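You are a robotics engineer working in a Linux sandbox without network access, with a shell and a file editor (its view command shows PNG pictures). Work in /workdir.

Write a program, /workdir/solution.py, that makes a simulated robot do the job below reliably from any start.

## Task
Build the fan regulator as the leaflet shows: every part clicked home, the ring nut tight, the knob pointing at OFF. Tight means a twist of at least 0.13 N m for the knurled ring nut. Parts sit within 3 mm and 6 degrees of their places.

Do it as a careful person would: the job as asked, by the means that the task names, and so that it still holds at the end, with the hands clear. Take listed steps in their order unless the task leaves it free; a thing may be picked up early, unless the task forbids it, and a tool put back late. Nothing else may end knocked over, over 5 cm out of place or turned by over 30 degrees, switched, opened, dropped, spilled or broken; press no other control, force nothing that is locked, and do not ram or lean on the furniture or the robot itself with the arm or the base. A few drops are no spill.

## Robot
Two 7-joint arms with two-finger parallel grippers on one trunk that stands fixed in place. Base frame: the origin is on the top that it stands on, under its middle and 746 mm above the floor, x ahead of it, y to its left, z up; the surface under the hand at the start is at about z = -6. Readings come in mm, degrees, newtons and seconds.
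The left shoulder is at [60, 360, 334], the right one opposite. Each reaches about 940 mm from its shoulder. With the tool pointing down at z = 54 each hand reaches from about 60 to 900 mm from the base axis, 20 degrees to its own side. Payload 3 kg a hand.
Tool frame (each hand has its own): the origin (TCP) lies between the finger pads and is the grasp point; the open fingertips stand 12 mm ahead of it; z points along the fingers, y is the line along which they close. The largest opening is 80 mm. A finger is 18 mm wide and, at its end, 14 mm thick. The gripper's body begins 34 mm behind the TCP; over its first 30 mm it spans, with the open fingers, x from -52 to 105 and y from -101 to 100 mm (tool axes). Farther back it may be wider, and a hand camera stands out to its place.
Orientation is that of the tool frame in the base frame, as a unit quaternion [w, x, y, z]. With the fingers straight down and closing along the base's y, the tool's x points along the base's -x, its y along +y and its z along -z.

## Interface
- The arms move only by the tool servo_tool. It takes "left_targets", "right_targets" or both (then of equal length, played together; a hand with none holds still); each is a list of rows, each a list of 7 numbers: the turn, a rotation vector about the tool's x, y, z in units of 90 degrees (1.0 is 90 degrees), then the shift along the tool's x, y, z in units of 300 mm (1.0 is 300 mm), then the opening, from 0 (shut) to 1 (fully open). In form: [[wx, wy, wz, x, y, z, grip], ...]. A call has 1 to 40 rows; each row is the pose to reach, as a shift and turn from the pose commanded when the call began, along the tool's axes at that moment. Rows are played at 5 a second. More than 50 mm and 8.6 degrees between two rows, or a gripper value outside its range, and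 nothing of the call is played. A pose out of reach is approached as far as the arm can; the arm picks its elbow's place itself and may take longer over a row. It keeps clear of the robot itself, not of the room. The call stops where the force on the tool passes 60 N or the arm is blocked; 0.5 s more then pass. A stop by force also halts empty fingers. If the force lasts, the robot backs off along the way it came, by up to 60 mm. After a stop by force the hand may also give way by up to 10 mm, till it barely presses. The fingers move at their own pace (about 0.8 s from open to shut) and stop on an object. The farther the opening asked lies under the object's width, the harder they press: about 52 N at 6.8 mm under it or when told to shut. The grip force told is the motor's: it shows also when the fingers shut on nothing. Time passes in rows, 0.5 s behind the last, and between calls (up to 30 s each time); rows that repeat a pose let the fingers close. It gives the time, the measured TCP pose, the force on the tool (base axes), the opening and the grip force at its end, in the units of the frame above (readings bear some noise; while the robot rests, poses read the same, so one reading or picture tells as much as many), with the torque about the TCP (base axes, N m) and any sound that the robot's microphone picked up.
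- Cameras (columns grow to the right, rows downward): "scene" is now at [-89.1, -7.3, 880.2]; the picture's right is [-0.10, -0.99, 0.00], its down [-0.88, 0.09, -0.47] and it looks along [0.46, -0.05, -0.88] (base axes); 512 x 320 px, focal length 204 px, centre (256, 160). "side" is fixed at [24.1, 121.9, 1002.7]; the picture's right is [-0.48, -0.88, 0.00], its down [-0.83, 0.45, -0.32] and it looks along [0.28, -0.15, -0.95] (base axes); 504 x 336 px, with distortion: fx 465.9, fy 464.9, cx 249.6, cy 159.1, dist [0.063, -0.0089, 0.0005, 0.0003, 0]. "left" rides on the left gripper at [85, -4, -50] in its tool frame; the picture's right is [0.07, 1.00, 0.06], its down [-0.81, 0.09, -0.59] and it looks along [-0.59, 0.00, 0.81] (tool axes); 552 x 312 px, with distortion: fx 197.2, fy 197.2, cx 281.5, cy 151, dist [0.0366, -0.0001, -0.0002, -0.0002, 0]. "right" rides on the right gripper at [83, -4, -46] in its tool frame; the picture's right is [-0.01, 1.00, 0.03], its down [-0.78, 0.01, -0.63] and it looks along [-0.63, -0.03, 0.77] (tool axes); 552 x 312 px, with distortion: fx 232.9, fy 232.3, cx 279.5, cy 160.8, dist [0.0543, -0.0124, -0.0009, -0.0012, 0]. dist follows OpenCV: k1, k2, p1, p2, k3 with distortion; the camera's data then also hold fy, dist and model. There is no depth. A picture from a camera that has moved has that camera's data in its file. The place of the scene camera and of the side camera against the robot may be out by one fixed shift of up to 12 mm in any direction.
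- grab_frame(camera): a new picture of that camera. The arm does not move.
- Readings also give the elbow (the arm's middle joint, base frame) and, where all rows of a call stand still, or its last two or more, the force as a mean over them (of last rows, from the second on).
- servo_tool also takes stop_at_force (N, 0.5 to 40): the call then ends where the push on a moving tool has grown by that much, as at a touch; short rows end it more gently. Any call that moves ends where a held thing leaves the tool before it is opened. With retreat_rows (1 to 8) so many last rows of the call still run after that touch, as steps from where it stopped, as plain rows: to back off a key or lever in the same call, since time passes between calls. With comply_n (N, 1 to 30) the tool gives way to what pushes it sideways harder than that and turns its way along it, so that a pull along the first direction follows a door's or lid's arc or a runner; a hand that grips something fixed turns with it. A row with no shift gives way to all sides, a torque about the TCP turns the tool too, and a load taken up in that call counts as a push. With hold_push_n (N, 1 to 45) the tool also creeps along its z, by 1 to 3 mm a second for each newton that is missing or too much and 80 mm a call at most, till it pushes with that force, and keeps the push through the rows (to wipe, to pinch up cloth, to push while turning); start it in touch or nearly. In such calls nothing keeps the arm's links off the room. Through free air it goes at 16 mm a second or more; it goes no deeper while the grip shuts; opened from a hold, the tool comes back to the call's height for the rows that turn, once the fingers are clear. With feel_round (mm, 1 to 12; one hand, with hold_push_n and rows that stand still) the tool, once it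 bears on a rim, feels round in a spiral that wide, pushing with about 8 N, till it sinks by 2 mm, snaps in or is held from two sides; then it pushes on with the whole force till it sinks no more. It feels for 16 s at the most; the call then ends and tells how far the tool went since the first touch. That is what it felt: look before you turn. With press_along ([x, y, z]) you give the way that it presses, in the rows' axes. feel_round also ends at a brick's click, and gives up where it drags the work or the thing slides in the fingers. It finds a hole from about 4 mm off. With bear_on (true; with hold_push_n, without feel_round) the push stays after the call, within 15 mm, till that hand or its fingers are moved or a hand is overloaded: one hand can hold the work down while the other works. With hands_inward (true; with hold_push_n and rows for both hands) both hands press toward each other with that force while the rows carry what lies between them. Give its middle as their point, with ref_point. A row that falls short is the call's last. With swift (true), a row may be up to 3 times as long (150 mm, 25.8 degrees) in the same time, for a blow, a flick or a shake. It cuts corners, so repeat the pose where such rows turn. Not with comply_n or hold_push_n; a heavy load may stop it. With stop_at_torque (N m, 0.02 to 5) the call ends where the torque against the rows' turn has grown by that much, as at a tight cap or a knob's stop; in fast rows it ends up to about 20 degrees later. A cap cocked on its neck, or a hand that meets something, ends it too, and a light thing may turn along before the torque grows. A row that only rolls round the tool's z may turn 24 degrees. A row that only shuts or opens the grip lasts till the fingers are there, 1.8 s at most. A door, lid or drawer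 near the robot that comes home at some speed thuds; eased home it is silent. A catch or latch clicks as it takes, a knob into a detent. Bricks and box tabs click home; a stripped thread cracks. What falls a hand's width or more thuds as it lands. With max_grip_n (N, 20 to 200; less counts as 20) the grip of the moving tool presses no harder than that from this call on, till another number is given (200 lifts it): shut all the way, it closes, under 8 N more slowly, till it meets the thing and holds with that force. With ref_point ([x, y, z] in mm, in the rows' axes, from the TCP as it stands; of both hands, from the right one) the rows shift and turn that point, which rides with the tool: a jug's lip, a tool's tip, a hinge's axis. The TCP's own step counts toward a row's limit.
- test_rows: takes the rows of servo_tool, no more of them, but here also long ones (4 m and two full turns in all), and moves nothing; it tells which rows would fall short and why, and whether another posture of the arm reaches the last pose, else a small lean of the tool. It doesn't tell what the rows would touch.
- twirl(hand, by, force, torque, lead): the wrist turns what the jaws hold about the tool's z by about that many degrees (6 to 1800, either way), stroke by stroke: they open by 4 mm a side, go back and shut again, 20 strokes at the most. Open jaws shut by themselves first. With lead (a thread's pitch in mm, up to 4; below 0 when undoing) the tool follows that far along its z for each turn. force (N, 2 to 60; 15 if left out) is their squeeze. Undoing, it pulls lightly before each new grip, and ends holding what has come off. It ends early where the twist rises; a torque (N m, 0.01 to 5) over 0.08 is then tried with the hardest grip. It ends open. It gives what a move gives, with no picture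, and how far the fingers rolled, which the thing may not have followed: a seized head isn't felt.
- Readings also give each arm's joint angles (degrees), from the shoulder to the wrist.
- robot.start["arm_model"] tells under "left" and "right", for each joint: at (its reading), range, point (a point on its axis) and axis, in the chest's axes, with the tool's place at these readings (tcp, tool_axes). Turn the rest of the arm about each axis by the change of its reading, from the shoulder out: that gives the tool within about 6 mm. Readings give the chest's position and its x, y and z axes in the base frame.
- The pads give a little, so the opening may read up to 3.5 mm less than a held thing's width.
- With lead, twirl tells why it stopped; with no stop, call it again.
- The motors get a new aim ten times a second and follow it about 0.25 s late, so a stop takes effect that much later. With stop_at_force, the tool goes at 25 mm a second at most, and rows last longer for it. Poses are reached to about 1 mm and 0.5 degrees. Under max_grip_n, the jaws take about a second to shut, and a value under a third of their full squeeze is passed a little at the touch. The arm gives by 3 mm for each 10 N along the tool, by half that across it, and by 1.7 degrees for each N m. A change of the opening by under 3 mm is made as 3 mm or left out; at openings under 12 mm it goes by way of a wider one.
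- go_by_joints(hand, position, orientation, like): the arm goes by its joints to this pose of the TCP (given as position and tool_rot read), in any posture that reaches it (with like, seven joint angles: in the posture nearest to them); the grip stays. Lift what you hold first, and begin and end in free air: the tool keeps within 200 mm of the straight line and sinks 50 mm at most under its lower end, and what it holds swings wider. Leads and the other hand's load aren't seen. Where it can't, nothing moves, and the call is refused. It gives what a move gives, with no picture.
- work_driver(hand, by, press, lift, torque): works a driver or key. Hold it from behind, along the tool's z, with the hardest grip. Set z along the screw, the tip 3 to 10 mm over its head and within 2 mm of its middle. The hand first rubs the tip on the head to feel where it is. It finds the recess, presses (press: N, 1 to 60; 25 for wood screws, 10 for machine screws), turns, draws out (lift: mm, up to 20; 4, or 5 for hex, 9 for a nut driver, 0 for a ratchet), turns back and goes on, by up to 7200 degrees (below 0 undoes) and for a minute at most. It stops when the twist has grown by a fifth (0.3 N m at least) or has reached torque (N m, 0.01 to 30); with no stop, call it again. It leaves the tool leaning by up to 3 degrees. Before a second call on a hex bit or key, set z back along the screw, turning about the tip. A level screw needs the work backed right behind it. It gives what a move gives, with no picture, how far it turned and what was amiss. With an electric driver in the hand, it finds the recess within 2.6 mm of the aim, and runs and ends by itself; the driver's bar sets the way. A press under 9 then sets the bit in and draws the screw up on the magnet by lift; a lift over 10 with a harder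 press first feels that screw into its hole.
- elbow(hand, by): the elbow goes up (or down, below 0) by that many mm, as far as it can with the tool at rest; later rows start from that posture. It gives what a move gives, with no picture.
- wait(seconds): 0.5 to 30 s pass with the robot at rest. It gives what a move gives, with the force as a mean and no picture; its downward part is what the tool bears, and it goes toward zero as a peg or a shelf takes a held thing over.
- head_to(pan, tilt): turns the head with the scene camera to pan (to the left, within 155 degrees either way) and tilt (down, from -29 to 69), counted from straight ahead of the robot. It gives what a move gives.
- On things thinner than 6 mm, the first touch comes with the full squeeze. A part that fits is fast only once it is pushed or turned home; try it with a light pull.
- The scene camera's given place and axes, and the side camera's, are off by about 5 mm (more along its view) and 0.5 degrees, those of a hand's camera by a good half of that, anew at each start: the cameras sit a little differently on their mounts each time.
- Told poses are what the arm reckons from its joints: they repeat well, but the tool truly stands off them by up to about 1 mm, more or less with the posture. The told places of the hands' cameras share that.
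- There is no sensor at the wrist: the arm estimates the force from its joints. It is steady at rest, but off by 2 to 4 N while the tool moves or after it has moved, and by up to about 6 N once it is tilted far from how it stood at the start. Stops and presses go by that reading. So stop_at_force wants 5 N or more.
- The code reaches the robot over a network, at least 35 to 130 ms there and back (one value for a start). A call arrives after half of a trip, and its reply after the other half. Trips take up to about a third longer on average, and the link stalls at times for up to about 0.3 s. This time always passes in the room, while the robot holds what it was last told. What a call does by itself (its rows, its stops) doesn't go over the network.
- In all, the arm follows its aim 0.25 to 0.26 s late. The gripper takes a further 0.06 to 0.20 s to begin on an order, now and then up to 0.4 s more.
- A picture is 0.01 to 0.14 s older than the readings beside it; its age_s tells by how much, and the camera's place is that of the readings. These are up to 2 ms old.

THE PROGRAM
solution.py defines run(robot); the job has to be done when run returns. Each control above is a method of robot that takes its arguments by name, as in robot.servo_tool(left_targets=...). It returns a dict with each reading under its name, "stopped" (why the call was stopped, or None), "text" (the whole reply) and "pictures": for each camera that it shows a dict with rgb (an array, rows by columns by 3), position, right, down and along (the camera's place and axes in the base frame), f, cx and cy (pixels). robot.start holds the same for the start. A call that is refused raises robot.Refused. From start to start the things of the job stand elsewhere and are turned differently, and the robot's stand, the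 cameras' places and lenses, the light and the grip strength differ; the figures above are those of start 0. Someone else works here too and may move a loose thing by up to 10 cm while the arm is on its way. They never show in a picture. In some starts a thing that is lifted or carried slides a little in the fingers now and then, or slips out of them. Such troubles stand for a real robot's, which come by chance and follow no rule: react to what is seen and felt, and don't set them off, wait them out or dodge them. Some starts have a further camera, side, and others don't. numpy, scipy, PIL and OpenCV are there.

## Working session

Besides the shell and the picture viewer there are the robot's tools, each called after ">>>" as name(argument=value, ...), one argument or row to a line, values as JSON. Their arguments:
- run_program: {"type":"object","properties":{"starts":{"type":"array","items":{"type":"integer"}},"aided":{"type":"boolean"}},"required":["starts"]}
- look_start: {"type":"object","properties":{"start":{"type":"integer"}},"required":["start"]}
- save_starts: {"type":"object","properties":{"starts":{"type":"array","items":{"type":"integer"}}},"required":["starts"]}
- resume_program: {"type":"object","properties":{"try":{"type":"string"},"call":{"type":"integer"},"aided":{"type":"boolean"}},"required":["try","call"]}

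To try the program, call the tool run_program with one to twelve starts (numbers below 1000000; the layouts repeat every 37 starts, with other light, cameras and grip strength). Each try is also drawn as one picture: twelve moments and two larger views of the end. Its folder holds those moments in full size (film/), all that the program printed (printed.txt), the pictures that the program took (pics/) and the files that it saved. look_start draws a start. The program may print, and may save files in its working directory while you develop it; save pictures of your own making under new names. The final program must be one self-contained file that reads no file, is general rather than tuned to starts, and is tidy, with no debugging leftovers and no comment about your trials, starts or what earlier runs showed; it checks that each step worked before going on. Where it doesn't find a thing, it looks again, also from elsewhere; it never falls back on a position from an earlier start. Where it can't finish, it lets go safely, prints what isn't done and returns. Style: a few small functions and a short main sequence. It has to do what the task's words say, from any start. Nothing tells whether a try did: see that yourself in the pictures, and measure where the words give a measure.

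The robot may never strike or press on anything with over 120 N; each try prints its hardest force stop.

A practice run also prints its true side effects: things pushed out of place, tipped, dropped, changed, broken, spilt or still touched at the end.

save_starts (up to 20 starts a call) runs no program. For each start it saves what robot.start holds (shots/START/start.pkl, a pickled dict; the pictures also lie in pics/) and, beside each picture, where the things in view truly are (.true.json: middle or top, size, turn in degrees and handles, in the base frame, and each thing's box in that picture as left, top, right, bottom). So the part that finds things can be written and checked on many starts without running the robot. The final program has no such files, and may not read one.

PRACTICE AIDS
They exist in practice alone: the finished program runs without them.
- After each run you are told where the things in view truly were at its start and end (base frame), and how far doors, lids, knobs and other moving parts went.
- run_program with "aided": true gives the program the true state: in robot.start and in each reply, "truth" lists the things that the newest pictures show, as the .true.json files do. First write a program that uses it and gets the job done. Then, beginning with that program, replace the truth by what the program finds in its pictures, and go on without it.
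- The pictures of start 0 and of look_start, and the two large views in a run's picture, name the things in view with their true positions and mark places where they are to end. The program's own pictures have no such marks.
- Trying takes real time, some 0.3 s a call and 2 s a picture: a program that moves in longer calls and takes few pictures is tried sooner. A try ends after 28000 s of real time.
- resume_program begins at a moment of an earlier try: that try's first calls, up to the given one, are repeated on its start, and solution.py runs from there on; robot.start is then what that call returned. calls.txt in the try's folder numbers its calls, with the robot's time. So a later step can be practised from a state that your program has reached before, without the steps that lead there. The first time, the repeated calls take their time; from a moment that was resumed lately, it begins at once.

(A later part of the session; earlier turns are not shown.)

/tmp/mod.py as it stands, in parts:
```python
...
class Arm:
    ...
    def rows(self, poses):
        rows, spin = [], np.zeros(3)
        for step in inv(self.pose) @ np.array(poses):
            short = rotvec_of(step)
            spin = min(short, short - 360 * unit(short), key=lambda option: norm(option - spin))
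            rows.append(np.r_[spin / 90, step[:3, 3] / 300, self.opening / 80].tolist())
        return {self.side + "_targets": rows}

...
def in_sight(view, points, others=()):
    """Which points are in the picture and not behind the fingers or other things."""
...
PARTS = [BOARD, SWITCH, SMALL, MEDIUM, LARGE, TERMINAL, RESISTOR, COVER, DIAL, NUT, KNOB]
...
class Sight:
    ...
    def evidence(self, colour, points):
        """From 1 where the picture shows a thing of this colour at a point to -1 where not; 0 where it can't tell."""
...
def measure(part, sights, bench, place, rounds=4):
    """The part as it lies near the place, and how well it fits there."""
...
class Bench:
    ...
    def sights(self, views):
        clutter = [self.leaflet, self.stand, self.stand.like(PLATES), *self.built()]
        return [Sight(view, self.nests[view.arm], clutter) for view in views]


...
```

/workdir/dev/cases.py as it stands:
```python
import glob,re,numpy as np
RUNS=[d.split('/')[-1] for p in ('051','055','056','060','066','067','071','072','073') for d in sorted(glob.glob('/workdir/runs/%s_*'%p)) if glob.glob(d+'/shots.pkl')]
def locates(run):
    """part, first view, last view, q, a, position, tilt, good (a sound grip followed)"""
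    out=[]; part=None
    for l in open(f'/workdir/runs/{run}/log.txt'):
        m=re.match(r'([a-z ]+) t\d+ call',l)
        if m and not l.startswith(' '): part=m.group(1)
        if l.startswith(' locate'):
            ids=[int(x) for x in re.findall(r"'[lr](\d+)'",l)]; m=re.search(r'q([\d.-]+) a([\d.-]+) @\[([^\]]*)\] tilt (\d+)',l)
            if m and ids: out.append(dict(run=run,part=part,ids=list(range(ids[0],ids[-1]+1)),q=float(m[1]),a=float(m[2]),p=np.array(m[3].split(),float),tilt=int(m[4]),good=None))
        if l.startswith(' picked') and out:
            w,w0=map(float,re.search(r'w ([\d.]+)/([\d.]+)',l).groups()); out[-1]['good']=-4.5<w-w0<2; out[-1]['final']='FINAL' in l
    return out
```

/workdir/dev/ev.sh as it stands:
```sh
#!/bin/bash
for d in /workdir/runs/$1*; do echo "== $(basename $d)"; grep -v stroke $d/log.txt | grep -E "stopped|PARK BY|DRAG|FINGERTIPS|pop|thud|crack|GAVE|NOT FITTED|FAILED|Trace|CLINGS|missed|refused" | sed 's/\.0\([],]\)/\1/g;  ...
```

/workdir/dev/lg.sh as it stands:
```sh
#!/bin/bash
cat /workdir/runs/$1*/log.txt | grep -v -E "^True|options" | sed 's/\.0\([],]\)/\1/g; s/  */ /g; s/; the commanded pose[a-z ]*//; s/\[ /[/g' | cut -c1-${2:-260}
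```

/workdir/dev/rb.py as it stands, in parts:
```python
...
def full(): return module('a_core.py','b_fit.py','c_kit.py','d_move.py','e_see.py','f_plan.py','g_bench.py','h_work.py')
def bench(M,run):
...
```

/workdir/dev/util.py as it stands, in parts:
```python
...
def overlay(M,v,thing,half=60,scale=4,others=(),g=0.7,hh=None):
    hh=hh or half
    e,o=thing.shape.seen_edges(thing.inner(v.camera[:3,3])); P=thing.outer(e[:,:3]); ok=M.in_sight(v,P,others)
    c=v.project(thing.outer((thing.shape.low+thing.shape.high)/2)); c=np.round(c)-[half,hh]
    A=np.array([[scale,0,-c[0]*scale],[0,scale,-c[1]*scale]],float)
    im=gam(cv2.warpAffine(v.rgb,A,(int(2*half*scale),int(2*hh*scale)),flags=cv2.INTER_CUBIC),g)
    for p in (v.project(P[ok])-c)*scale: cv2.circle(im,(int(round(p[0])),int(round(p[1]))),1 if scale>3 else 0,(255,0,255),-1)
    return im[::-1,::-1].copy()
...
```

>>> run_program(
  starts=[2026,2027,2028,2029,2030,2031,2032,2033,2034,2035,2036,2037],
)

```text
start 2026: the program ran to its end; ended at 1884 s after 1123 calls; force stops 0; side effects: none; picture: runs/073_start2026/film.png
truly, at the start (base frame, mm): dial plate middle [430.0, -102.0, 23.0], turned 178.0 degrees; circuit board middle [378.0, 373.0, 24.0], turned -87.0 degrees; rotary switch middle [294.0, -12.0, 22.0], turned -2.0 degrees; large capacitor middle [193.0, 193.0, 4.0], turned 102.0 degrees; medium capacitor middle [301.0, 191.0, 15.0], turned -168.0 degrees; small capacitor middle [412.0, 203.0, 14.0], turned 120.0 degrees; ceramic resistor middle [207.0, 1.0, 3.0], turned 112.0 degrees; terminal block middle [217.0, 40.0, 8.0], turned -176.0 degrees; regulator cover middle [396.0, 0.0, 27.0], turned -1.0 degrees; knurled ring nut middle [220.0, -131.0, 2.0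], turned 144.0 degrees; regulator knob middle [255.0, 60.0, 19.0], turned 6.0 degrees; fan regulator leaflet middle [585.0, 171.0, 131.0], turned -83.0 degrees; regulator base middle [354.0, 166.0, 20.0], turned -85.0 degrees; regulator kit board middle [344.0, 165.0, 10.0], turned -85.0 degrees
truly, at the end (base frame, mm): dial plate middle [353.0, 167.0, 50.0], turned -85.0 degrees; circuit board middle [353.0, 167.0, 25.0], turned -85.0 degrees; rotary switch middle [353.0, 167.0, 48.0], turned 95.0 degrees; large capacitor middle [351.0, 193.0, 33.0], turned 95.0 degrees; medium capacitor middle [349.0, 210.0, 32.0], turned 95.0 degrees; small capacitor middle [355.0, 144.0, 31.0], turned 95.0 degrees; ceramic resistor middle [356.0, 132.0, 31.0], turned 95.0 degrees; terminal block middle [357.0, 119.0, 31.0], turned 95.0 degrees; regulator cover middle [353.0, 167.0, 34.0], turned -85.0 degrees; knurled ring nut middle [353.0, 167.0, 56.0], turned 106.0 degrees; regulator knob middle [353.0, 167.0, 70.0], turned -87.0 degrees
Looking again: the hand holds 0 mm instead of 14 mm.

start 2027: the program ran to its end; ended at 1613 s after 961 calls; force stops 0; side effects: none; picture: runs/073_start2027/film.png
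truly, at the start (base frame, mm): dial plate middle [374.0, -209.0, 19.0], turned -160.0 degrees; circuit board middle [334.0, 269.0, 20.0], turned 82.0 degrees; rotary switch middle [210.0, -96.0, 18.0], turned -81.0 degrees; large capacitor middle [301.0, 359.0, 11.0], turned -87.0 degrees; medium capacitor middle [385.0, 70.0, 10.0], turned -66.0 degrees; small capacitor middle [389.0, 288.0, 9.0], turned 163.0 degrees; ceramic resistor middle [310.0, -170.0, 10.0], turned -148.0 degrees; terminal block middle [146.0, 22.0, -1.0], turned 115.0 degrees; regulator cover middle [363.0, -77.0, 22.0], turned 53.0 degrees; regulator knob middle [173.0, -148.0, 3.0], turned 124.0 degrees; fan regulator leaflet middle [555.0, 107.0, 127.0], turned -88.0 degrees; regulator base middle [306.0, 63.0, 15.0], turned -87.0 degrees; regulator kit board middle [296.0, 62.0, 6.0], turned -87.0 degrees; yellow link lead middle [251.0, -463.0, -4.0]; yellow link plug middle [171.0, -421.0, -1.0], turned 102.0 degrees; yellow link plug middle [182.0, -508.0, -1.0], turned 81.0 degrees
truly, at the end (base frame, mm): dial plate middle [306.0, 62.0, 46.0], turned -88.0 degrees; circuit board middle [307.0, 62.0, 20.0], turned -87.0 degrees; rotary switch middle [306.0, 62.0, 44.0], turned 93.0 degrees; large capacitor middle [305.0, 89.0, 29.0], turned -87.0 degrees; medium capacitor middle [304.0, 106.0, 28.0], turned -87.0 degrees; small capacitor middle [308.0, 39.0, 27.0], turned 93.0 degrees; ceramic resistor middle [308.0, 27.0, 27.0], turned -86.0 degrees; terminal block middle [309.0, 14.0, 27.0], turned -86.0 degrees; regulator cover middle [307.0, 62.0, 30.0], turned -87.0 degrees; regulator knob middle [306.0, 62.0, 65.0], turned -88.0 degrees

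start 2028: the program ran to its end; ended at 1727 s after 1037 calls; force stops 0; side effects: none; picture: runs/073_start2028/film.png
truly, at the start (base frame, mm): dial plate middle [433.0, -216.0, 20.0], turned -12.0 degrees; circuit board middle [337.0, 247.0, 21.0], turned -76.0 degrees; rotary switch middle [202.0, 286.0, 19.0], turned 101.0 degrees; large capacitor middle [168.0, 273.0, 12.0], turned 173.0 degrees; medium capacitor middle [400.0, 24.0, 11.0], turned -27.0 degrees; small capacitor middle [381.0, 79.0, 11.0], turned -176.0 degrees; ceramic resistor middle [258.0, -197.0, 11.0], turned -150.0 degrees; terminal block middle [472.0, -253.0, 11.0], turned 52.0 degrees; regulator cover middle [405.0, -125.0, 23.0], turned -162.0 degrees; knurled ring nut middle [325.0, -289.0, 10.0], turned -74.0 degrees; regulator knob middle [205.0, -56.0, 9.0], turned -57.0 degrees; fan regulator leaflet middle [600.0, -15.0, 128.0], turned -79.0 degrees; yellow link lead middle [368.0, -489.0, -3.0]
truly, at the end (base frame, mm): dial plate middle [336.0, 36.0, 45.0], turned -79.0 degrees; circuit board middle [335.0, 36.0, 21.0], turned -80.0 degrees; rotary switch middle [335.0, 36.0, 44.0], turned 100.0 degrees; large capacitor middle [331.0, 61.0, 29.0], turned 100.0 degrees; medium capacitor middle [328.0, 78.0, 28.0], turned 100.0 degrees; small capacitor middle [339.0, 14.0, 27.0], turned -80.0 degrees; ceramic resistor middle [342.0, 2.0, 28.0], turned 100.0 degrees; terminal block middle [344.0, -10.0, 28.0], turned -80.0 degrees; regulator cover middle [335.0, 36.0, 31.0], turned -80.0 degrees; knurled ring nut middle [335.0, 36.0, 51.0], turned 116.0 degrees; regulator knob middle [335.0, 36.0, 65.0], turned -79.0 degrees

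start 2029: the program ran to its end; ended at 1547 s after 940 calls; force stops 0; side effects: none; picture: runs/073_start2029/film.png
truly, at the start (base frame, mm): dial plate middle [461.0, -278.0, 20.0], turned -173.0 degrees; circuit board middle [334.0, 189.0, 21.0], turned 108.0 degrees; rotary switch middle [235.0, -89.0, 19.0], turned -77.0 degrees; large capacitor middle [214.0, 65.0, 12.0], turned 94.0 degrees; medium capacitor middle [253.0, 139.0, 11.0], turned 152.0 degrees; small capacitor middle [407.0, 134.0, 10.0], turned -95.0 degrees; ceramic resistor middle [479.0, -330.0, 10.0], turned 91.0 degrees; terminal block middle [378.0, -283.0, 11.0], turned 41.0 degrees; regulator cover middle [438.0, -171.0, 23.0], turned 101.0 degrees; knurled ring nut middle [297.0, -329.0, 10.0], turned 89.0 degrees; regulator knob middle [301.0, -153.0, 15.0], turned -83.0 degrees; fan regulator leaflet middle [578.0, 81.0, 127.0], turned -78.0 degrees; yellow link lead middle [370.0, -513.0, -4.0]; yellow link plug middle [288.0, -538.0, -1.0], turned 117.0 degrees; regulator base middle [342.0, -23.0, 16.0], turned -76.0 degrees; regulator kit board middle [333.0, -25.0, 6.0], turned -76.0 degrees
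truly, at the end (base frame, mm): dial plate middle [343.0, -23.0, 46.0], turned -75.0 degrees; circuit board middle [343.0, -23.0, 21.0], turned -75.0 degrees; rotary switch middle [343.0, -23.0, 44.0], turned 105.0 degrees; large capacitor middle [336.0, 2.0, 29.0], turned -75.0 degrees; medium capacitor middle [331.0, 19.0, 28.0], turned -75.0 degrees; small capacitor middle [349.0, -46.0, 27.0], turned -75.0 degrees; ceramic resistor middle [352.0, -57.0, 28.0], turned 105.0 degrees; terminal block middle [355.0, -70.0, 28.0], turned 105.0 degrees; regulator cover middle [343.0, -23.0, 31.0], turned -75.0 degrees; knurled ring nut middle [343.0, -23.0, 52.0], turned -59.0 degrees; regulator knob middle [343.0, -23.0, 66.0], turned -75.0 degrees

start 2030: the program ran to its end; ended at 1734 s after 1043 calls; force stops 0; side effects: none; picture: runs/073_start2030/film.png
truly, at the start (base frame, mm): dial plate middle [317.0, -359.0, 22.0], turned -172.0 degrees; circuit board middle [418.0, 117.0, 22.0], turned -88.0 degrees; rotary switch middle [348.0, 221.0, 21.0], turned -37.0 degrees; large capacitor middle [273.0, 156.0, 14.0], turned -163.0 degrees; medium capacitor middle [183.0, -223.0, 13.0], turned -39.0 degrees; small capacitor middle [376.0, 28.0, 12.0], turned 46.0 degrees; ceramic resistor middle [178.0, -172.0, 12.0], turned 174.0 degrees; terminal block middle [390.0, -98.0, 13.0], turned 166.0 degrees; regulator cover middle [327.0, -241.0, 25.0], turned 50.0 degrees; knurled ring nut middle [222.0, -342.0, 12.0], turned 92.0 degrees; regulator knob middle [166.0, -103.0, 5.0], turned -100.0 degrees; fan regulator leaflet middle [560.0, -159.0, 129.0], turned -100.0 degrees; regulator base middle [330.0, -77.0, 18.0], turned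 -103.0 degrees; regulator kit board middle [321.0, -75.0, 8.0], turned -103.0 degrees
truly, at the end (base frame, mm): dial plate middle [330.0, -78.0, 48.0], turned -103.0 degrees; circuit board middle [331.0, -78.0, 23.0], turned -103.0 degrees; rotary switch middle [331.0, -78.0, 46.0], turned -104.0 degrees; large capacitor middle [337.0, -52.0, 31.0], turned 77.0 degrees; medium capacitor middle [341.0, -35.0, 30.0], turned 76.0 degrees; small capacitor middle [326.0, -100.0, 29.0], turned 77.0 degrees; ceramic resistor middle [323.0, -112.0, 29.0], turned 77.0 degrees; terminal block middle [320.0, -125.0, 29.0], turned 77.0 degrees; regulator cover middle [331.0, -78.0, 32.0], turned -103.0 degrees; knurled ring nut middle [331.0, -78.0, 53.0], turned -4.0 degrees; regulator knob middle [331.0, -78.0, 67.0], turned -104.0 degrees

start 2031: the program ran to its end; ended at 1655 s after 960 calls; force stops 0; side effects: none; picture: runs/073_start2031/film.png
truly, at the start (base frame, mm): dial plate middle [375.0, -261.0, 19.0], turned 154.0 degrees; circuit board middle [398.0, 207.0, 20.0], turned -103.0 degrees; rotary switch middle [212.0, -192.0, 18.0], turned 137.0 degrees; large capacitor middle [267.0, 120.0, 12.0], turned -157.0 degrees; medium capacitor middle [467.0, 58.0, 3.0], turned 23.0 degrees; small capacitor middle [400.0, 101.0, 10.0], turned 87.0 degrees; ceramic resistor middle [188.0, -6.0, -1.0], turned 35.0 degrees; terminal block middle [429.0, -261.0, 11.0], turned -128.0 degrees; regulator cover middle [434.0, -74.0, 22.0], turned -71.0 degrees; knurled ring nut middle [234.0, -386.0, -2.0], turned 79.0 degrees; regulator knob middle [193.0, -89.0, 3.0], turned -91.0 degrees; fan regulator leaflet middle [586.0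, -2.0, 127.0], turned -94.0 degrees; regulator base middle [342.0, 5.0, 16.0], turned -94.0 degrees; regulator kit board middle [333.0, 6.0, 6.0], turned -94.0 degrees; yellow link lead middle [213.0, -452.0, -3.0]; yellow link plug middle [231.0, -523.0, -1.0], turned 144.0 degrees
truly, at the end (base frame, mm): dial plate middle [342.0, 5.0, 45.0], turned -93.0 degrees; circuit board middle [342.0, 5.0, 20.0], turned -93.0 degrees; rotary switch middle [342.0, 5.0, 44.0], turned 87.0 degrees; large capacitor middle [344.0, 30.0, 28.0], turned -93.0 degrees; medium capacitor middle [345.0, 47.0, 28.0], turned 87.0 degrees; small capacitor middle [341.0, -18.0, 27.0], turned 88.0 degrees; ceramic resistor middle [340.0, -30.0, 27.0], turned -93.0 degrees; terminal block middle [340.0, -42.0, 27.0], turned -93.0 degrees; regulator cover middle [342.0, 5.0, 30.0], turned -93.0 degrees; knurled ring nut middle [342.0, 5.0, 51.0], turned 145.0 degrees; regulator knob middle [342.0, 5.0, 64.0], turned -92.0 degrees

start 2032: the program ran to its end; ended at 1574 s after 974 calls; force stops 0; side effects: none; picture: runs/073_start2032/film.png
truly, at the start (base frame, mm): dial plate middle [402.0, -171.0, 24.0], turned -180.0 degrees; circuit board middle [419.0, 306.0, 25.0], turned -94.0 degrees; rotary switch middle [278.0, 149.0, 23.0], turned -62.0 degrees; large capacitor middle [454.0, 389.0, 16.0], turned -17.0 degrees; medium capacitor middle [337.0, 241.0, 15.0], turned -20.0 degrees; small capacitor middle [309.0, 342.0, 14.0], turned -118.0 degrees; ceramic resistor middle [201.0, 16.0, 4.0], turned -120.0 degrees; terminal block middle [445.0, -215.0, 15.0], turned -110.0 degrees; regulator cover middle [310.0, -97.0, 27.0], turned 165.0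 degrees; knurled ring nut middle [247.0, -178.0, 14.0], turned 74.0 degrees; regulator knob middle [264.0, 57.0, 19.0], turned -174.0 degrees; fan regulator leaflet middle [613.0, 34.0, 132.0], turned -94.0 degrees; regulator base middle [370.0, 103.0, 20.0], turned -93.0 degrees; regulator kit board middle [360.0, 103.0, 11.0], turned -93.0 degrees
truly, at the end (base frame, mm): dial plate middle [369.0, 101.0, 49.0], turned -93.0 degrees; circuit board middle [370.0, 102.0, 25.0], turned -93.0 degrees; rotary switch middle [370.0, 102.0, 48.0], turned 87.0 degrees; large capacitor middle [371.0, 127.0, 33.0], turned -93.0 degrees; medium capacitor middle [372.0, 144.0, 32.0], turned 87.0 degrees; small capacitor middle [369.0, 80.0, 31.0], turned 87.0 degrees; ceramic resistor middle [368.0, 68.0, 31.0], turned -93.0 degrees; terminal block middle [368.0, 55.0, 31.0], turned -94.0 degrees; regulator cover middle [370.0, 102.0, 34.0], turned -93.0 degrees; knurled ring nut middle [370.0, 102.0, 55.0], turned -6.0 degrees; regulator knob middle [370.0, 102.0, 68.0], turned -93.0 degrees

start 2033: the program ran to its end; ended at 1794 s after 1072 calls; force stops 0; side effects: none; picture: runs/073_start2033/film.png
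truly, at the start (base frame, mm): dial plate middle [383.0, -288.0, 18.0], turned -7.0 degrees; circuit board middle [424.0, 195.0, 19.0], turned 73.0 degrees; rotary switch middle [211.0, 46.0, 5.0], turned 174.0 degrees; large capacitor middle [534.0, 238.0, -2.0], turned -149.0 degrees; medium capacitor middle [358.0, 130.0, 9.0], turned 33.0 degrees; small capacitor middle [398.0, 108.0, 8.0], turned 132.0 degrees; ceramic resistor middle [290.0, -11.0, 8.0], turned 0.0 degrees; terminal block middle [479.0, -363.0, -3.0], turned -3.0 degrees; regulator cover middle [400.0, -114.0, 21.0], turned 11.0 degrees; knurled ring nut middle [178.0, -259.0, -4.0], turned -23.0 degrees; regulator knob middle [206.0, -45.0, 1.0], turned 55.0 degrees; fan regulator leaflet middle [599.0, -78.0, 125.0], turned -97.0 degrees; yellow link lead middle [233.0, -508.0, -6.0]; regulator base middle [364.0, -8.0, 14.0], turned -96.0 degrees; regulator kit board middle [354.0, -7.0, 4.0], turned -96.0 degrees
truly, at the end (base frame, mm): dial plate middle [365.0, -10.0, 44.0], turned -96.0 degrees; circuit board middle [365.0, -9.0, 19.0], turned -96.0 degrees; rotary switch middle [365.0, -9.0, 43.0], turned 83.0 degrees; large capacitor middle [367.0, 17.0, 27.0], turned 84.0 degrees; medium capacitor middle [369.0, 34.0, 26.0], turned 84.0 degrees; small capacitor middle [362.0, -33.0, 25.0], turned 85.0 degrees; ceramic resistor middle [361.0, -45.0, 26.0], turned -96.0 degrees; terminal block middle [360.0, -58.0, 26.0], turned -96.0 degrees; regulator cover middle [365.0, -9.0, 29.0], turned -96.0 degrees; knurled ring nut middle [365.0, -9.0, 50.0], turned -173.0 degrees; regulator knob middle [365.0, -9.0, 64.0], turned -98.0 degrees
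Looking again: the hand holds 0 mm instead of 23 mm.

start 2034: the program ran to its end; ended at 2104 s after 1233 calls; force stops 0; side effects: none; picture: runs/073_start2034/film.png
truly, at the start (base frame, mm): dial plate middle [417.0, -243.0, 17.0], turned -172.0 degrees; circuit board middle [367.0, 246.0, 18.0], turned 83.0 degrees; rotary switch middle [246.0, 288.0, 16.0], turned 1.0 degrees; large capacitor middle [267.0, 363.0, 10.0], turned 97.0 degrees; medium capacitor middle [411.0, 115.0, 9.0], turned 94.0 degrees; small capacitor middle [461.0, 186.0, -4.0], turned -1.0 degrees; ceramic resistor middle [206.0, -130.0, -4.0], turned 33.0 degrees; terminal block middle [409.0, -334.0, -3.0], turned -178.0 degrees; regulator cover middle [386.0, -142.0, 21.0], turned 142.0 degrees; knurled ring nut middle [232.0, -266.0, 2.0], turned 91.0 degrees; regulator knob middle [266.0, -16.0, 13.0], turned 140.0 degrees; fan regulator leaflet middle [601.0, 14.0, 125.0], turned -87.0 degrees; regulator base middle [346.0, 28.0, 14.0], turned -85.0 degrees; yellow link lead middle [352.0, -499.0, -6.0]; regulator kit board middle [336.0, 27.0, 4.0], turned -85.0 degrees
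truly, at the end (base frame, mm): dial plate middle [346.0, 27.0, 44.0], turned -84.0 degrees; circuit board middle [346.0, 27.0, 19.0], turned -85.0 degrees; rotary switch middle [346.0, 27.0, 43.0], turned -85.0 degrees; large capacitor middle [344.0, 54.0, 27.0], turned 95.0 degrees; medium capacitor middle [342.0, 71.0, 26.0], turned 95.0 degrees; small capacitor middle [348.0, 4.0, 25.0], turned 96.0 degrees; ceramic resistor middle [350.0, -8.0, 25.0], turned 95.0 degrees; terminal block middle [351.0, -22.0, 25.0], turned 96.0 degrees; regulator cover middle [346.0, 27.0, 29.0], turned -85.0 degrees; knurled ring nut middle [346.0, 27.0, 50.0], turned -95.0 degrees; regulator knob middle [346.0, 27.0, 64.0], turned -83.0 degrees
Looking again: the rotary switch is not where it seemed to be.
Looking again: the part slipped out.
Looking again: the ring nut is not where it seemed to be.
Looking again: the ring nut is not where it seemed to be.

start 2035: the program ran to its end; ended at 1656 s after 1026 calls; force stops 0; side effects: none; picture: runs/073_start2035/film.png
truly, at the start (base frame, mm): dial plate middle [422.0, -267.0, 18.0], turned -12.0 degrees; circuit board middle [364.0, 197.0, 18.0], turned -101.0 degrees; rotary switch middle [226.0, 281.0, 17.0], turned -117.0 degrees; large capacitor middle [297.0, 293.0, 10.0], turned -107.0 degrees; medium capacitor middle [318.0, -99.0, 9.0], turned -39.0 degrees; small capacitor middle [481.0, -66.0, 0.0], turned 2.0 degrees; ceramic resistor middle [287.0, -17.0, 9.0], turned -24.0 degrees; terminal block middle [467.0, -367.0, -2.0], turned -140.0 degrees; regulator cover middle [380.0, -181.0, 21.0], turned 16.0 degrees; knurled ring nut middle [241.0, -378.0, -3.0], turned 78.0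 degrees; regulator knob middle [268.0, -56.0, 13.0], turned -100.0 degrees; fan regulator leaflet middle [595.0, 94.0, 126.0], turned -84.0 degrees; yellow link lead middle [349.0, -523.0, -5.0]; regulator base middle [352.0, -7.0, 14.0], turned -84.0 degrees; regulator kit board middle [342.0, -8.0, 5.0], turned -84.0 degrees; yellow link plug middle [287.0, -557.0, -2.0], turned 96.0 degrees
truly, at the end (base frame, mm): dial plate middle [353.0, -7.0, 43.0], turned -83.0 degrees; circuit board middle [353.0, -8.0, 19.0], turned -84.0 degrees; rotary switch middle [353.0, -8.0, 41.0], turned -84.0 degrees; large capacitor middle [350.0, 17.0, 27.0], turned 96.0 degrees; medium capacitor middle [348.0, 34.0, 26.0], turned -84.0 degrees; small capacitor middle [355.0, -30.0, 25.0], turned 96.0 degrees; ceramic resistor middle [356.0, -41.0, 25.0], turned 96.0 degrees; regulator cover middle [353.0, -8.0, 28.0], turned -84.0 degrees; knurled ring nut middle [353.0, -8.0, 48.0], turned -34.0 degrees; regulator knob middle [353.0, -8.0, 62.0], turned -84.0 degrees
Looking again: the part slipped out.
Looking again: the part slipped out.

start 2036: the program ran to its end; ended at 1646 s after 968 calls; force stops 0; side effects: none; picture: runs/073_start2036/film.png
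truly, at the start (base frame, mm): dial plate middle [440.0, -347.0, 22.0], turned -172.0 degrees; circuit board middle [367.0, 117.0, 23.0], turned -84.0 degrees; rotary switch middle [200.0, 218.0, 21.0], turned 99.0 degrees; large capacitor middle [230.0, 46.0, 15.0], turned -132.0 degrees; medium capacitor middle [364.0, 19.0, 14.0], turned -154.0 degrees; small capacitor middle [406.0, -34.0, 13.0], turned 18.0 degrees; ceramic resistor middle [243.0, -81.0, 13.0], turned -39.0 degrees; terminal block middle [246.0, -211.0, 14.0], turned -170.0 degrees; regulator cover middle [471.0, -205.0, 25.0], turned 74.0 degrees; knurled ring nut middle [301.0, -372.0, 12.0], turned 68.0 degrees; regulator knob middle [302.0, -244.0, 17.0], turned -66.0 degrees; fan regulator leaflet middle [612.0, -84.0, 130.0], turned -84.0 degrees; regulator base middle [358.0, -90.0, 18.0], turned -83.0 degrees; regulator kit board middle [348.0, -91.0, 9.0], turned -83.0 degrees
truly, at the end (base frame, mm): dial plate middle [359.0, -90.0, 48.0], turned -83.0 degrees; circuit board middle [358.0, -90.0, 23.0], turned -83.0 degrees; rotary switch middle [358.0, -90.0, 46.0], turned 97.0 degrees; large capacitor middle [355.0, -65.0, 31.0], turned 96.0 degrees; medium capacitor middle [353.0, -48.0, 30.0], turned 97.0 degrees; small capacitor middle [361.0, -113.0, 29.0], turned -84.0 degrees; ceramic resistor middle [362.0, -125.0, 30.0], turned -83.0 degrees; terminal block middle [364.0, -137.0, 30.0], turned 97.0 degrees; regulator cover middle [358.0, -90.0, 33.0], turned -83.0 degrees; knurled ring nut middle [358.0, -90.0, 54.0], turned 7.0 degrees; regulator knob middle [358.0, -90.0, 67.0], turned -84.0 degrees

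start 2037: the program ran to its end; ended at 1602 s after 984 calls; force stops 1, the hardest at 60 N; side effects: none; picture: runs/073_start2037/film.png
truly, at the start (base frame, mm): dial plate middle [401.0, -207.0, 21.0], turned -174.0 degrees; circuit board middle [368.0, 279.0, 22.0], turned -85.0 degrees; rotary switch middle [303.0, 334.0, 20.0], turned 99.0 degrees; large capacitor middle [265.0, 148.0, 13.0], turned 50.0 degrees; medium capacitor middle [234.0, -181.0, 12.0], turned -172.0 degrees; small capacitor middle [462.0, 282.0, 0.0], turned -47.0 degrees; ceramic resistor middle [474.0, -160.0, 0.0], turned 179.0 degrees; terminal block middle [358.0, 182.0, 12.0], turned 67.0 degrees; regulator cover middle [349.0, -91.0, 24.0], turned -75.0 degrees; knurled ring nut middle [250.0, -262.0, 11.0], turned -122.0 degrees; regulator knob middle [254.0, 43.0, 16.0], turned 130.0 degrees; fan regulator leaflet middle [600.0, 127.0, 128.0], turned -90.0 degrees; regulator base middle [341.0, 69.0, 17.0], turned -88.0 degrees; regulator kit board middle [331.0, 69.0, 7.0], turned -88.0 degrees; yellow link lead middle [280.0, -477.0, -2.0]
truly, at the end (base frame, mm): dial plate middle [342.0, 69.0, 47.0], turned -88.0 degrees; circuit board middle [342.0, 69.0, 22.0], turned -88.0 degrees; rotary switch middle [342.0, 69.0, 46.0], turned -88.0 degrees; large capacitor middle [341.0, 95.0, 30.0], turned -88.0 degrees; medium capacitor middle [340.0, 112.0, 29.0], turned -88.0 degrees; small capacitor middle [342.0, 45.0, 29.0], turned 92.0 degrees; ceramic resistor middle [343.0, 33.0, 29.0], turned -88.0 degrees; terminal block middle [343.0, 20.0, 29.0], turned -88.0 degrees; regulator cover middle [342.0, 69.0, 32.0], turned -88.0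 degrees; knurled ring nut middle [342.0, 69.0, 53.0], turned 127.0 degrees; regulator knob middle [342.0, 69.0, 67.0], turned -86.0 degrees
```

```bash
cd /workdir/dev && ./ev.sh 073 20; for s in 2034; do echo "#### $s"; ./lg.sh 073_start$s 200 | grep -vE " short |ELBOW|stroke" | sed -n '/^ring nut/,/^knob/p'; done;  ./lg.sh 073_start2037 200 | grep -vE " short |ELBOW|stroke| stock " | sed -n '/^small/,/^medium/p'; grep -h "NO CLICK" -B3 ../runs/07[23]*/log.txt | grep -v FINGERTIPS | grep -c press
```

```text
== 073_start2026
 FAILED the hand holds 0 mm instead of 14 mm t408 call 252
== 073_start2027
 twirl 21.0 t rose to the torque asked for [0.16 0.32 -0.52] [-1.2 -3.2 0. ] 12.5 pop snap 135 None
 twirl 22.0 t rose to the torque asked for [-0.24 -0.18 0.18] [-2. -2.5 -0.3] 13.8 pop snap 136 None
 inspect 137 q0.62/0.62 [-0.2 -0.4 0.8] [-0.1 -0.1 0.8] pop snap @[305.5 62.4 51.8] tilt 0
 FINGERTIPS rotary switch
 FINGERTIPS dial plate
 NOT FITTED UNSEATED
== 073_start2028
== 073_start2029
== 073_start2030
 twirl 80.0 [-0.33 0.08 0.27] [-0.3 -0.2 -0.1] 40.9 pop snap 146 None
 twirl 2.0 t rose to the torque asked for [0.07 0.08 -0.33] [0.1 0.2 1.1] 28.2 pop snap 148 None
 twirl 2.0 t rose to the torque asked for [-0.33 -0.82 0.27] [0. 0.2 1.5] 29.9 pop snap 149 None
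 inspect 150 q0.59/0.59 [-0. 0.1 0.8] [-0. 0.4 -1.2] pop snap @[330.7 -77.6 54. ] tilt 0
 FINGERTIPS rotary switch
 FINGERTIPS dial plate
== 073_start2031
== 073_start2032
== 073_start2033
 FAILED the hand holds 0 mm instead of 23 mm t1260 call 772
 travel missed left [166.32 -185.24 70.79] [166. -186.2 108.6] [50.5 24.8 27.7 125.4 -20.8 34. -116.2] None
 twirl 80.0 [0.31 -0.49 -0.13] [-1. 0.7 -0.2] 38.9 pop snap pop snap 151 None
 twirl 12.0 t rose to the torque asked for [0.11 -0.29 0.77] [-0.1 -0.8 0.1] 29.6 pop snap pop snap pop snap 153 None
 twirl 11.0 t rose to the torque asked for [0.01 -0.09 -0.13] [-0.5 -0.2 1.6] 27.6 pop snap pop snap pop snap 154 None
 inspect 155 q0.62/0.62 [0.1 0.1 0.7] [0.4 -0. -0.4] pop snap pop snap pop snap @[364. -8.7 50. ] tilt 0
 FINGERTIPS rotary switch
 FINGERTIPS dial plate
== 073_start2034
 FAILED the rotary switch is not where it seemed to be t235 call 137
 travel missed left [250.21 -103.48 74.93] [256.7 -94.6 164.1] [61.9 19.1 19.7 124.1 -52.3 73.6 -32.9] None
 stopped stopped in row 8 (left hand): the held thing left the tool[400.5 -112.8 85.6] [28.6 30.8 25. 119.6 -23.1 33.6 -57.3]
 FAILED the part slipped out t1281 call 767
 FAILED the ring nut is not where it seemed to be t1441 call 872
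 FAILED the ring nut is not where it seemed to be t1536 call 931
== 073_start2035
 stopped stopped in row 4 (right hand): the held thing left the tool[422.4 -207.7 73.5] [25.7 9.1 -2.6 156.6 0.6 14.5 -38.5]
 FAILED the part slipped out t1017 call 652
 stopped stopped in row 29 (left hand): the held thing left the tool[352.4 -6.5 87.4] [60.6 14.8 -8.3 143.1 5.4 22.4 -127. ]
 FAILED the part slipped out t1168 call 749
== 073_start2036
== 073_start2037
 put down CLINGS [0.04 -0.03 0.3 ] [0.5 -0.2 0.9] 19.3
 put down CLINGS [0.14 -0.33 0.2 ] [0.8 -0.8 1.8] 18.8
 put down CLINGS [-0.06 -0.13 0.5 ] [0.1 -0.7 0.1] 18.5
#### 2034
ring nut t1414 call 859
 untwist right [-17. -13. 20. 69. 6. 123. 5.] 
 locate ['l148', 'l150'] q0.48 a0.65 @[153. 512.5 -0.6] tilt 89
 FAILED the ring nut is not where it seemed to be t1441 call 872
 host 3 q0.94/0.94 [0.1 -0.3] [-0.1]
 untwist left [-12. -13. 16. 69. 4. 123. 6.] 
 stock knob [0.82, 0.08, 0.14, 0.08] @[266. -15.6 11.9] tilt 0
 stock ring nut [0.07, 0.03, 0.03] @[274.4 -486.6 4. ] tilt 116
 locate ['r162', 'r164'] q0.33 a0.72 @[276.1 -489. -0.5] tilt 76
 FAILED the ring nut is not where it seemed to be t1536 call 931
 host 3 q0.88/0.88 [0. 0.3] [0.]
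 stock knob [0.72, 0.09, 0.13, 0.14] @[266.1 -15.7 12.2] tilt 0
 stock ring nut [0.01, 0.09, 0.01, 0.03] @[233.5 -261.2 3.7] tilt 72
 locate ['l176', 'l178'] q0.46 a0.72 @[231.1 -265.5 2. ] tilt 91
 picked left tilt 25->-25 cost 1.8 w 20.3/22.9 t1652 call 999
 locate ['l179', 'l181'] q0.56 a0.61 @[348.6 -129.7 13.9] tilt 89
 picked left tilt 25->50 cost -3.2 w 20.3/23.1 t1696 call 1023
 locate ['l182', 'l184'] q0.92 a0.94 @[260.7 -138. 5. ] tilt 0
 picked left tilt 0->0 cost -7.6 FINAL w 20.3/23.1 t1737 call 1046
 load 185 q0.35/0.48 [0.01 -0.01 1.61] [-0. -0.1 0. ] @[345. 27.9 79.9] tilt 0
 host 1 q0.97/0.97 [0.2 0.1] [0.]
 touch [-0.2 -0.2 13.6] [-0.7 -0.4 0.2] 186 @[346.1 27.7 49. ] tilt 0
 twirl 80.0 [0.15 -0.26 -0.48] [-1.9 -0.6 0.2] 31.6 197 None
 twirl 22.0 t rose to the torque asked for [0.35 0.04 -0.08] [-0.5 -1. 0.2] 23.8 199 None
 twirl 20.0 t rose to the torque asked for [0.35 0.14 -0.08] [0.2 -0.8 -0.6] 24.4 200 None
 host 3 q0.94/0.94 [-0.7 -0.2] [0.4]
 inspect 201 q0.91/0.91 [0.1 -0. -1.1] [0.4 0. 1.3] @[345.5 27.5 47.9] tilt 0
 FITTED seated
knob t2037 call 1189
small capacitor t370 call 244
 locate ['l44', 'l46'] q0.74 a0.93 @[461.8 281.6 -0.2] tilt 90
 picked left tilt 0->0 cost 1.0 w 19.3/14.5 t396 call 258
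 put down CLINGS [0.04 -0.03 0.3 ] [0.5 -0.2 0.9] 19.3
 put down CLINGS [0.14 -0.33 0.2 ] [0.8 -0.8 1.8] 18.8
 put down CLINGS [-0.06 -0.13 0.5 ] [0.1 -0.7 0.1] 18.5
 locate ['r47', 'r49'] q0.85 a0.88 @[247.7 -44.1 11.4] tilt 90
 picked right tilt 0->-0 cost 0.2 w 13.4/14.5 t480 call 300
 locate ['r50', 'r52'] q0.71 a0.87 @[273.1 240.8 11.3] tilt 90
 picked right tilt 25->50 cost -3.1 w 16.2/17.0 t519 call 329
 locate ['r53', 'r55'] q0.75 a0.97 @[239.5 -66.2 14. ] tilt 0
 untwist right [33. -13. -17. 69. -4. 123. 14.] 
 picked left tilt 0->-0 cost -7.6 FINAL w 16.5/17.0 t586 call 367
 load 56 q0.61/0.61 [-0.01 0.01 -0.01] [0. 0.1 -0. ] @[340.1 47.5 89.3] tilt 0
 host 1 q0.92/0.92 [-0.2 0. ] [-0.1]
 touch [-0.1 0.1 0.5] [-1.1 -0.3 1.4] snap 57 @[340.8 47. 28.7] tilt 0
 press snap
 host 3 q0.82/0.82 [0.2 0.1] [-0.1]
 inspect 58 q0.65/0.64 [0.1 -0. -0.5] [-0.4 0.6 0.9] snap @[341.1 47. 28.2] tilt 1
 FITTED seated
medium capacitor t616 call 389
36
```

```bash
cd /workdir/dev && export OMP_NUM_THREADS=1 && cat > n11.py <<'EOF'
from rb import *
from cases import *
M=full(); M.log=lambda *a:None
run='073_start2034'; V,survey,B=bench(M,run); B.fitted=M.PARTS[:9]; rows=[]
for c in [c for c in locates(run) if c['part']=='ring nut'][:3]:
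    views=[V[i] for i in c['ids']]; B.active=views[0].arm; S=B.sights(views)
    th,q=M.measure(M.NUT,S,B,c['p']); print(q)
    ims=[overlay(M,v,th,50,2.2) for v in views]
    import copy
    for s in S:
        v=copy.copy(s.view); v.rgb=np.repeat((s.maps[M.BRASS][...,None]+1)*127,3,2); ims.append(overlay(M,v,th,50,2.2))
    rows.append(np.hstack(ims))
S=[s for s in B.sights(survey) if M.in_sight(s.view,c['p'][None])[0]][:3]
ims=[overlay(M,s.view,th,25,4.4) for s in S]
for s in S:
    s.evidence(M.BRASS,c['p'][None]); v=copy.copy(s.view); v.rgb=np.repeat((s.maps[M.BRASS][...,None]+1)*127,3,2); ims.append(overlay(M,v,th,25,4.4))
rows.append(np.hstack((ims+[0*ims[0]]*4)[:6]))
cv2.imwrite('m.png',np.vstack(rows)[...,::-1])
EOF
python n11.py; grep -H "stock ring nut" ../runs/*start{36,1035,2034}/log.txt; python - <<'EOF'
from cases import *
for run in RUNS:
    L=[c for c in locates(run) if c['part']=='ring nut']
    if any(c['tilt']>15 for c in L) and '2013' not in run: print(run,int(run.split('start')[1])%37,[(c['p'].round().tolist(),c['tilt'],c['q'],c['good']) for c in L][:4])
EOF
```

```text
0.4786949121437341
0.32733104440837
0.45923996508147674
../runs/045_start36/log.txt: stock ring nut [0.15, 0.04, 0.08, 0.07] err [ 0.5 -4.9  0. ] tilt 74/90
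../runs/053_start36/log.txt: stock ring nut [0.11, 0.03, 0.08, 0.07] err [-0.4  7.8  2.1] tilt 96/90
../runs/056_start1035/log.txt: stock ring nut [0.27, 0.03, 0.09, 0.07] @[ 233.  -266.     2.7] tilt 84
../runs/056_start1035/log.txt: stock ring nut [0.27, 0.02, 0.02] @[ 232.9 -265.4    2.7] tilt 97
../runs/056_start1035/log.txt: stock ring nut [0.25, 0.09, 0.04] @[ 233.7 -266.     0.9] tilt 88
../runs/073_start2034/log.txt: stock ring nut [0.02, 0.06, 0.06] @[ 274.4 -486.8    3.3] tilt 58
../runs/073_start2034/log.txt: stock ring nut [0.18, 0.02, 0.01, 0.06] @[ 231.5 -266.1    2.5] tilt 93
../runs/073_start2034/log.txt: stock ring nut [0.02, 0.05, 0.03] @[154.6 509.6   3.2] tilt 103
../runs/073_start2034/log.txt: stock ring nut [0.07, 0.03, 0.03] @[ 274.4 -486.6    4. ] tilt 116
../runs/073_start2034/log.txt: stock ring nut [0.01, 0.09, 0.01, 0.03] @[ 233.5 -261.2    3.7] tilt 72
051_start1006 7 [([224.0, -261.0, 6.0], 51, 0.47, True), ([275.0, 66.0, 10.0], 0, 0.9, True)]
055_start1016 17 [([292.0, -176.0, 4.0], 51, 0.5, True), ([327.0, -78.0, 8.0], 0, 0.86, True)]
055_start1025 26 [([216.0, -396.0, 1.0], 0, 0.78, None), ([230.0, -410.0, 1.0], 180, 0.71, True), ([326.0, 123.0, 13.0], 0, 0.88, True)]
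056_start1034 35 [([178.0, -259.0, -4.0], 180, 0.72, True), ([326.0, 154.0, 8.0], 0, 0.88, True)]
056_start1035 36 [([234.0, -267.0, 2.0], 88, 0.52, True), ([277.0, 180.0, 14.0], 92, 0.55, True), ([336.0, -130.0, 6.0], 0, 0.83, True)]
067_start2002 4 [([177.0, -321.0, -4.0], 180, 0.6, None), ([177.0, -321.0, -3.0], 180, 0.65, None), ([176.0, -320.0, -3.0], 0, 0.69, None), ([176.0, -320.0, -3.0], 180, 0.68, None)]
067_start2005 7 [([225.0, -261.0, 4.0], 50, 0.57, True), ([276.0, 65.0, 10.0], 0, 0.87, True)]
071_start2012 14 [([216.0, -395.0, 3.0], 45, 0.45, None), ([251.0, -243.0, 8.0], 0, 0.93, True)]
071_start2015 17 [([340.0, 409.0, 13.0], 100, 0.36, None), ([426.0, -93.0, 16.0], 20, 0.17, None), ([430.0, -89.0, 19.0], 0, 0.14, None), ([291.0, -178.0, 3.0], 56, 0.48, True)]
072_start2015 17 [([291.0, -178.0, 3.0], 56, 0.5, True), ([340.0, -78.0, 8.0], 0, 0.87, True)]
072_start2021 23 [([240.0, -376.0, -1.0], 180, 0.62, True)]
073_start2034 36 [([153.0, 512.0, -1.0], 89, 0.48, None), ([276.0, -489.0, -0.0], 76, 0.33, None), ([231.0, -266.0, 2.0], 91, 0.46, True), ([349.0, -130.0, 14.0], 89, 0.56, True)]
```

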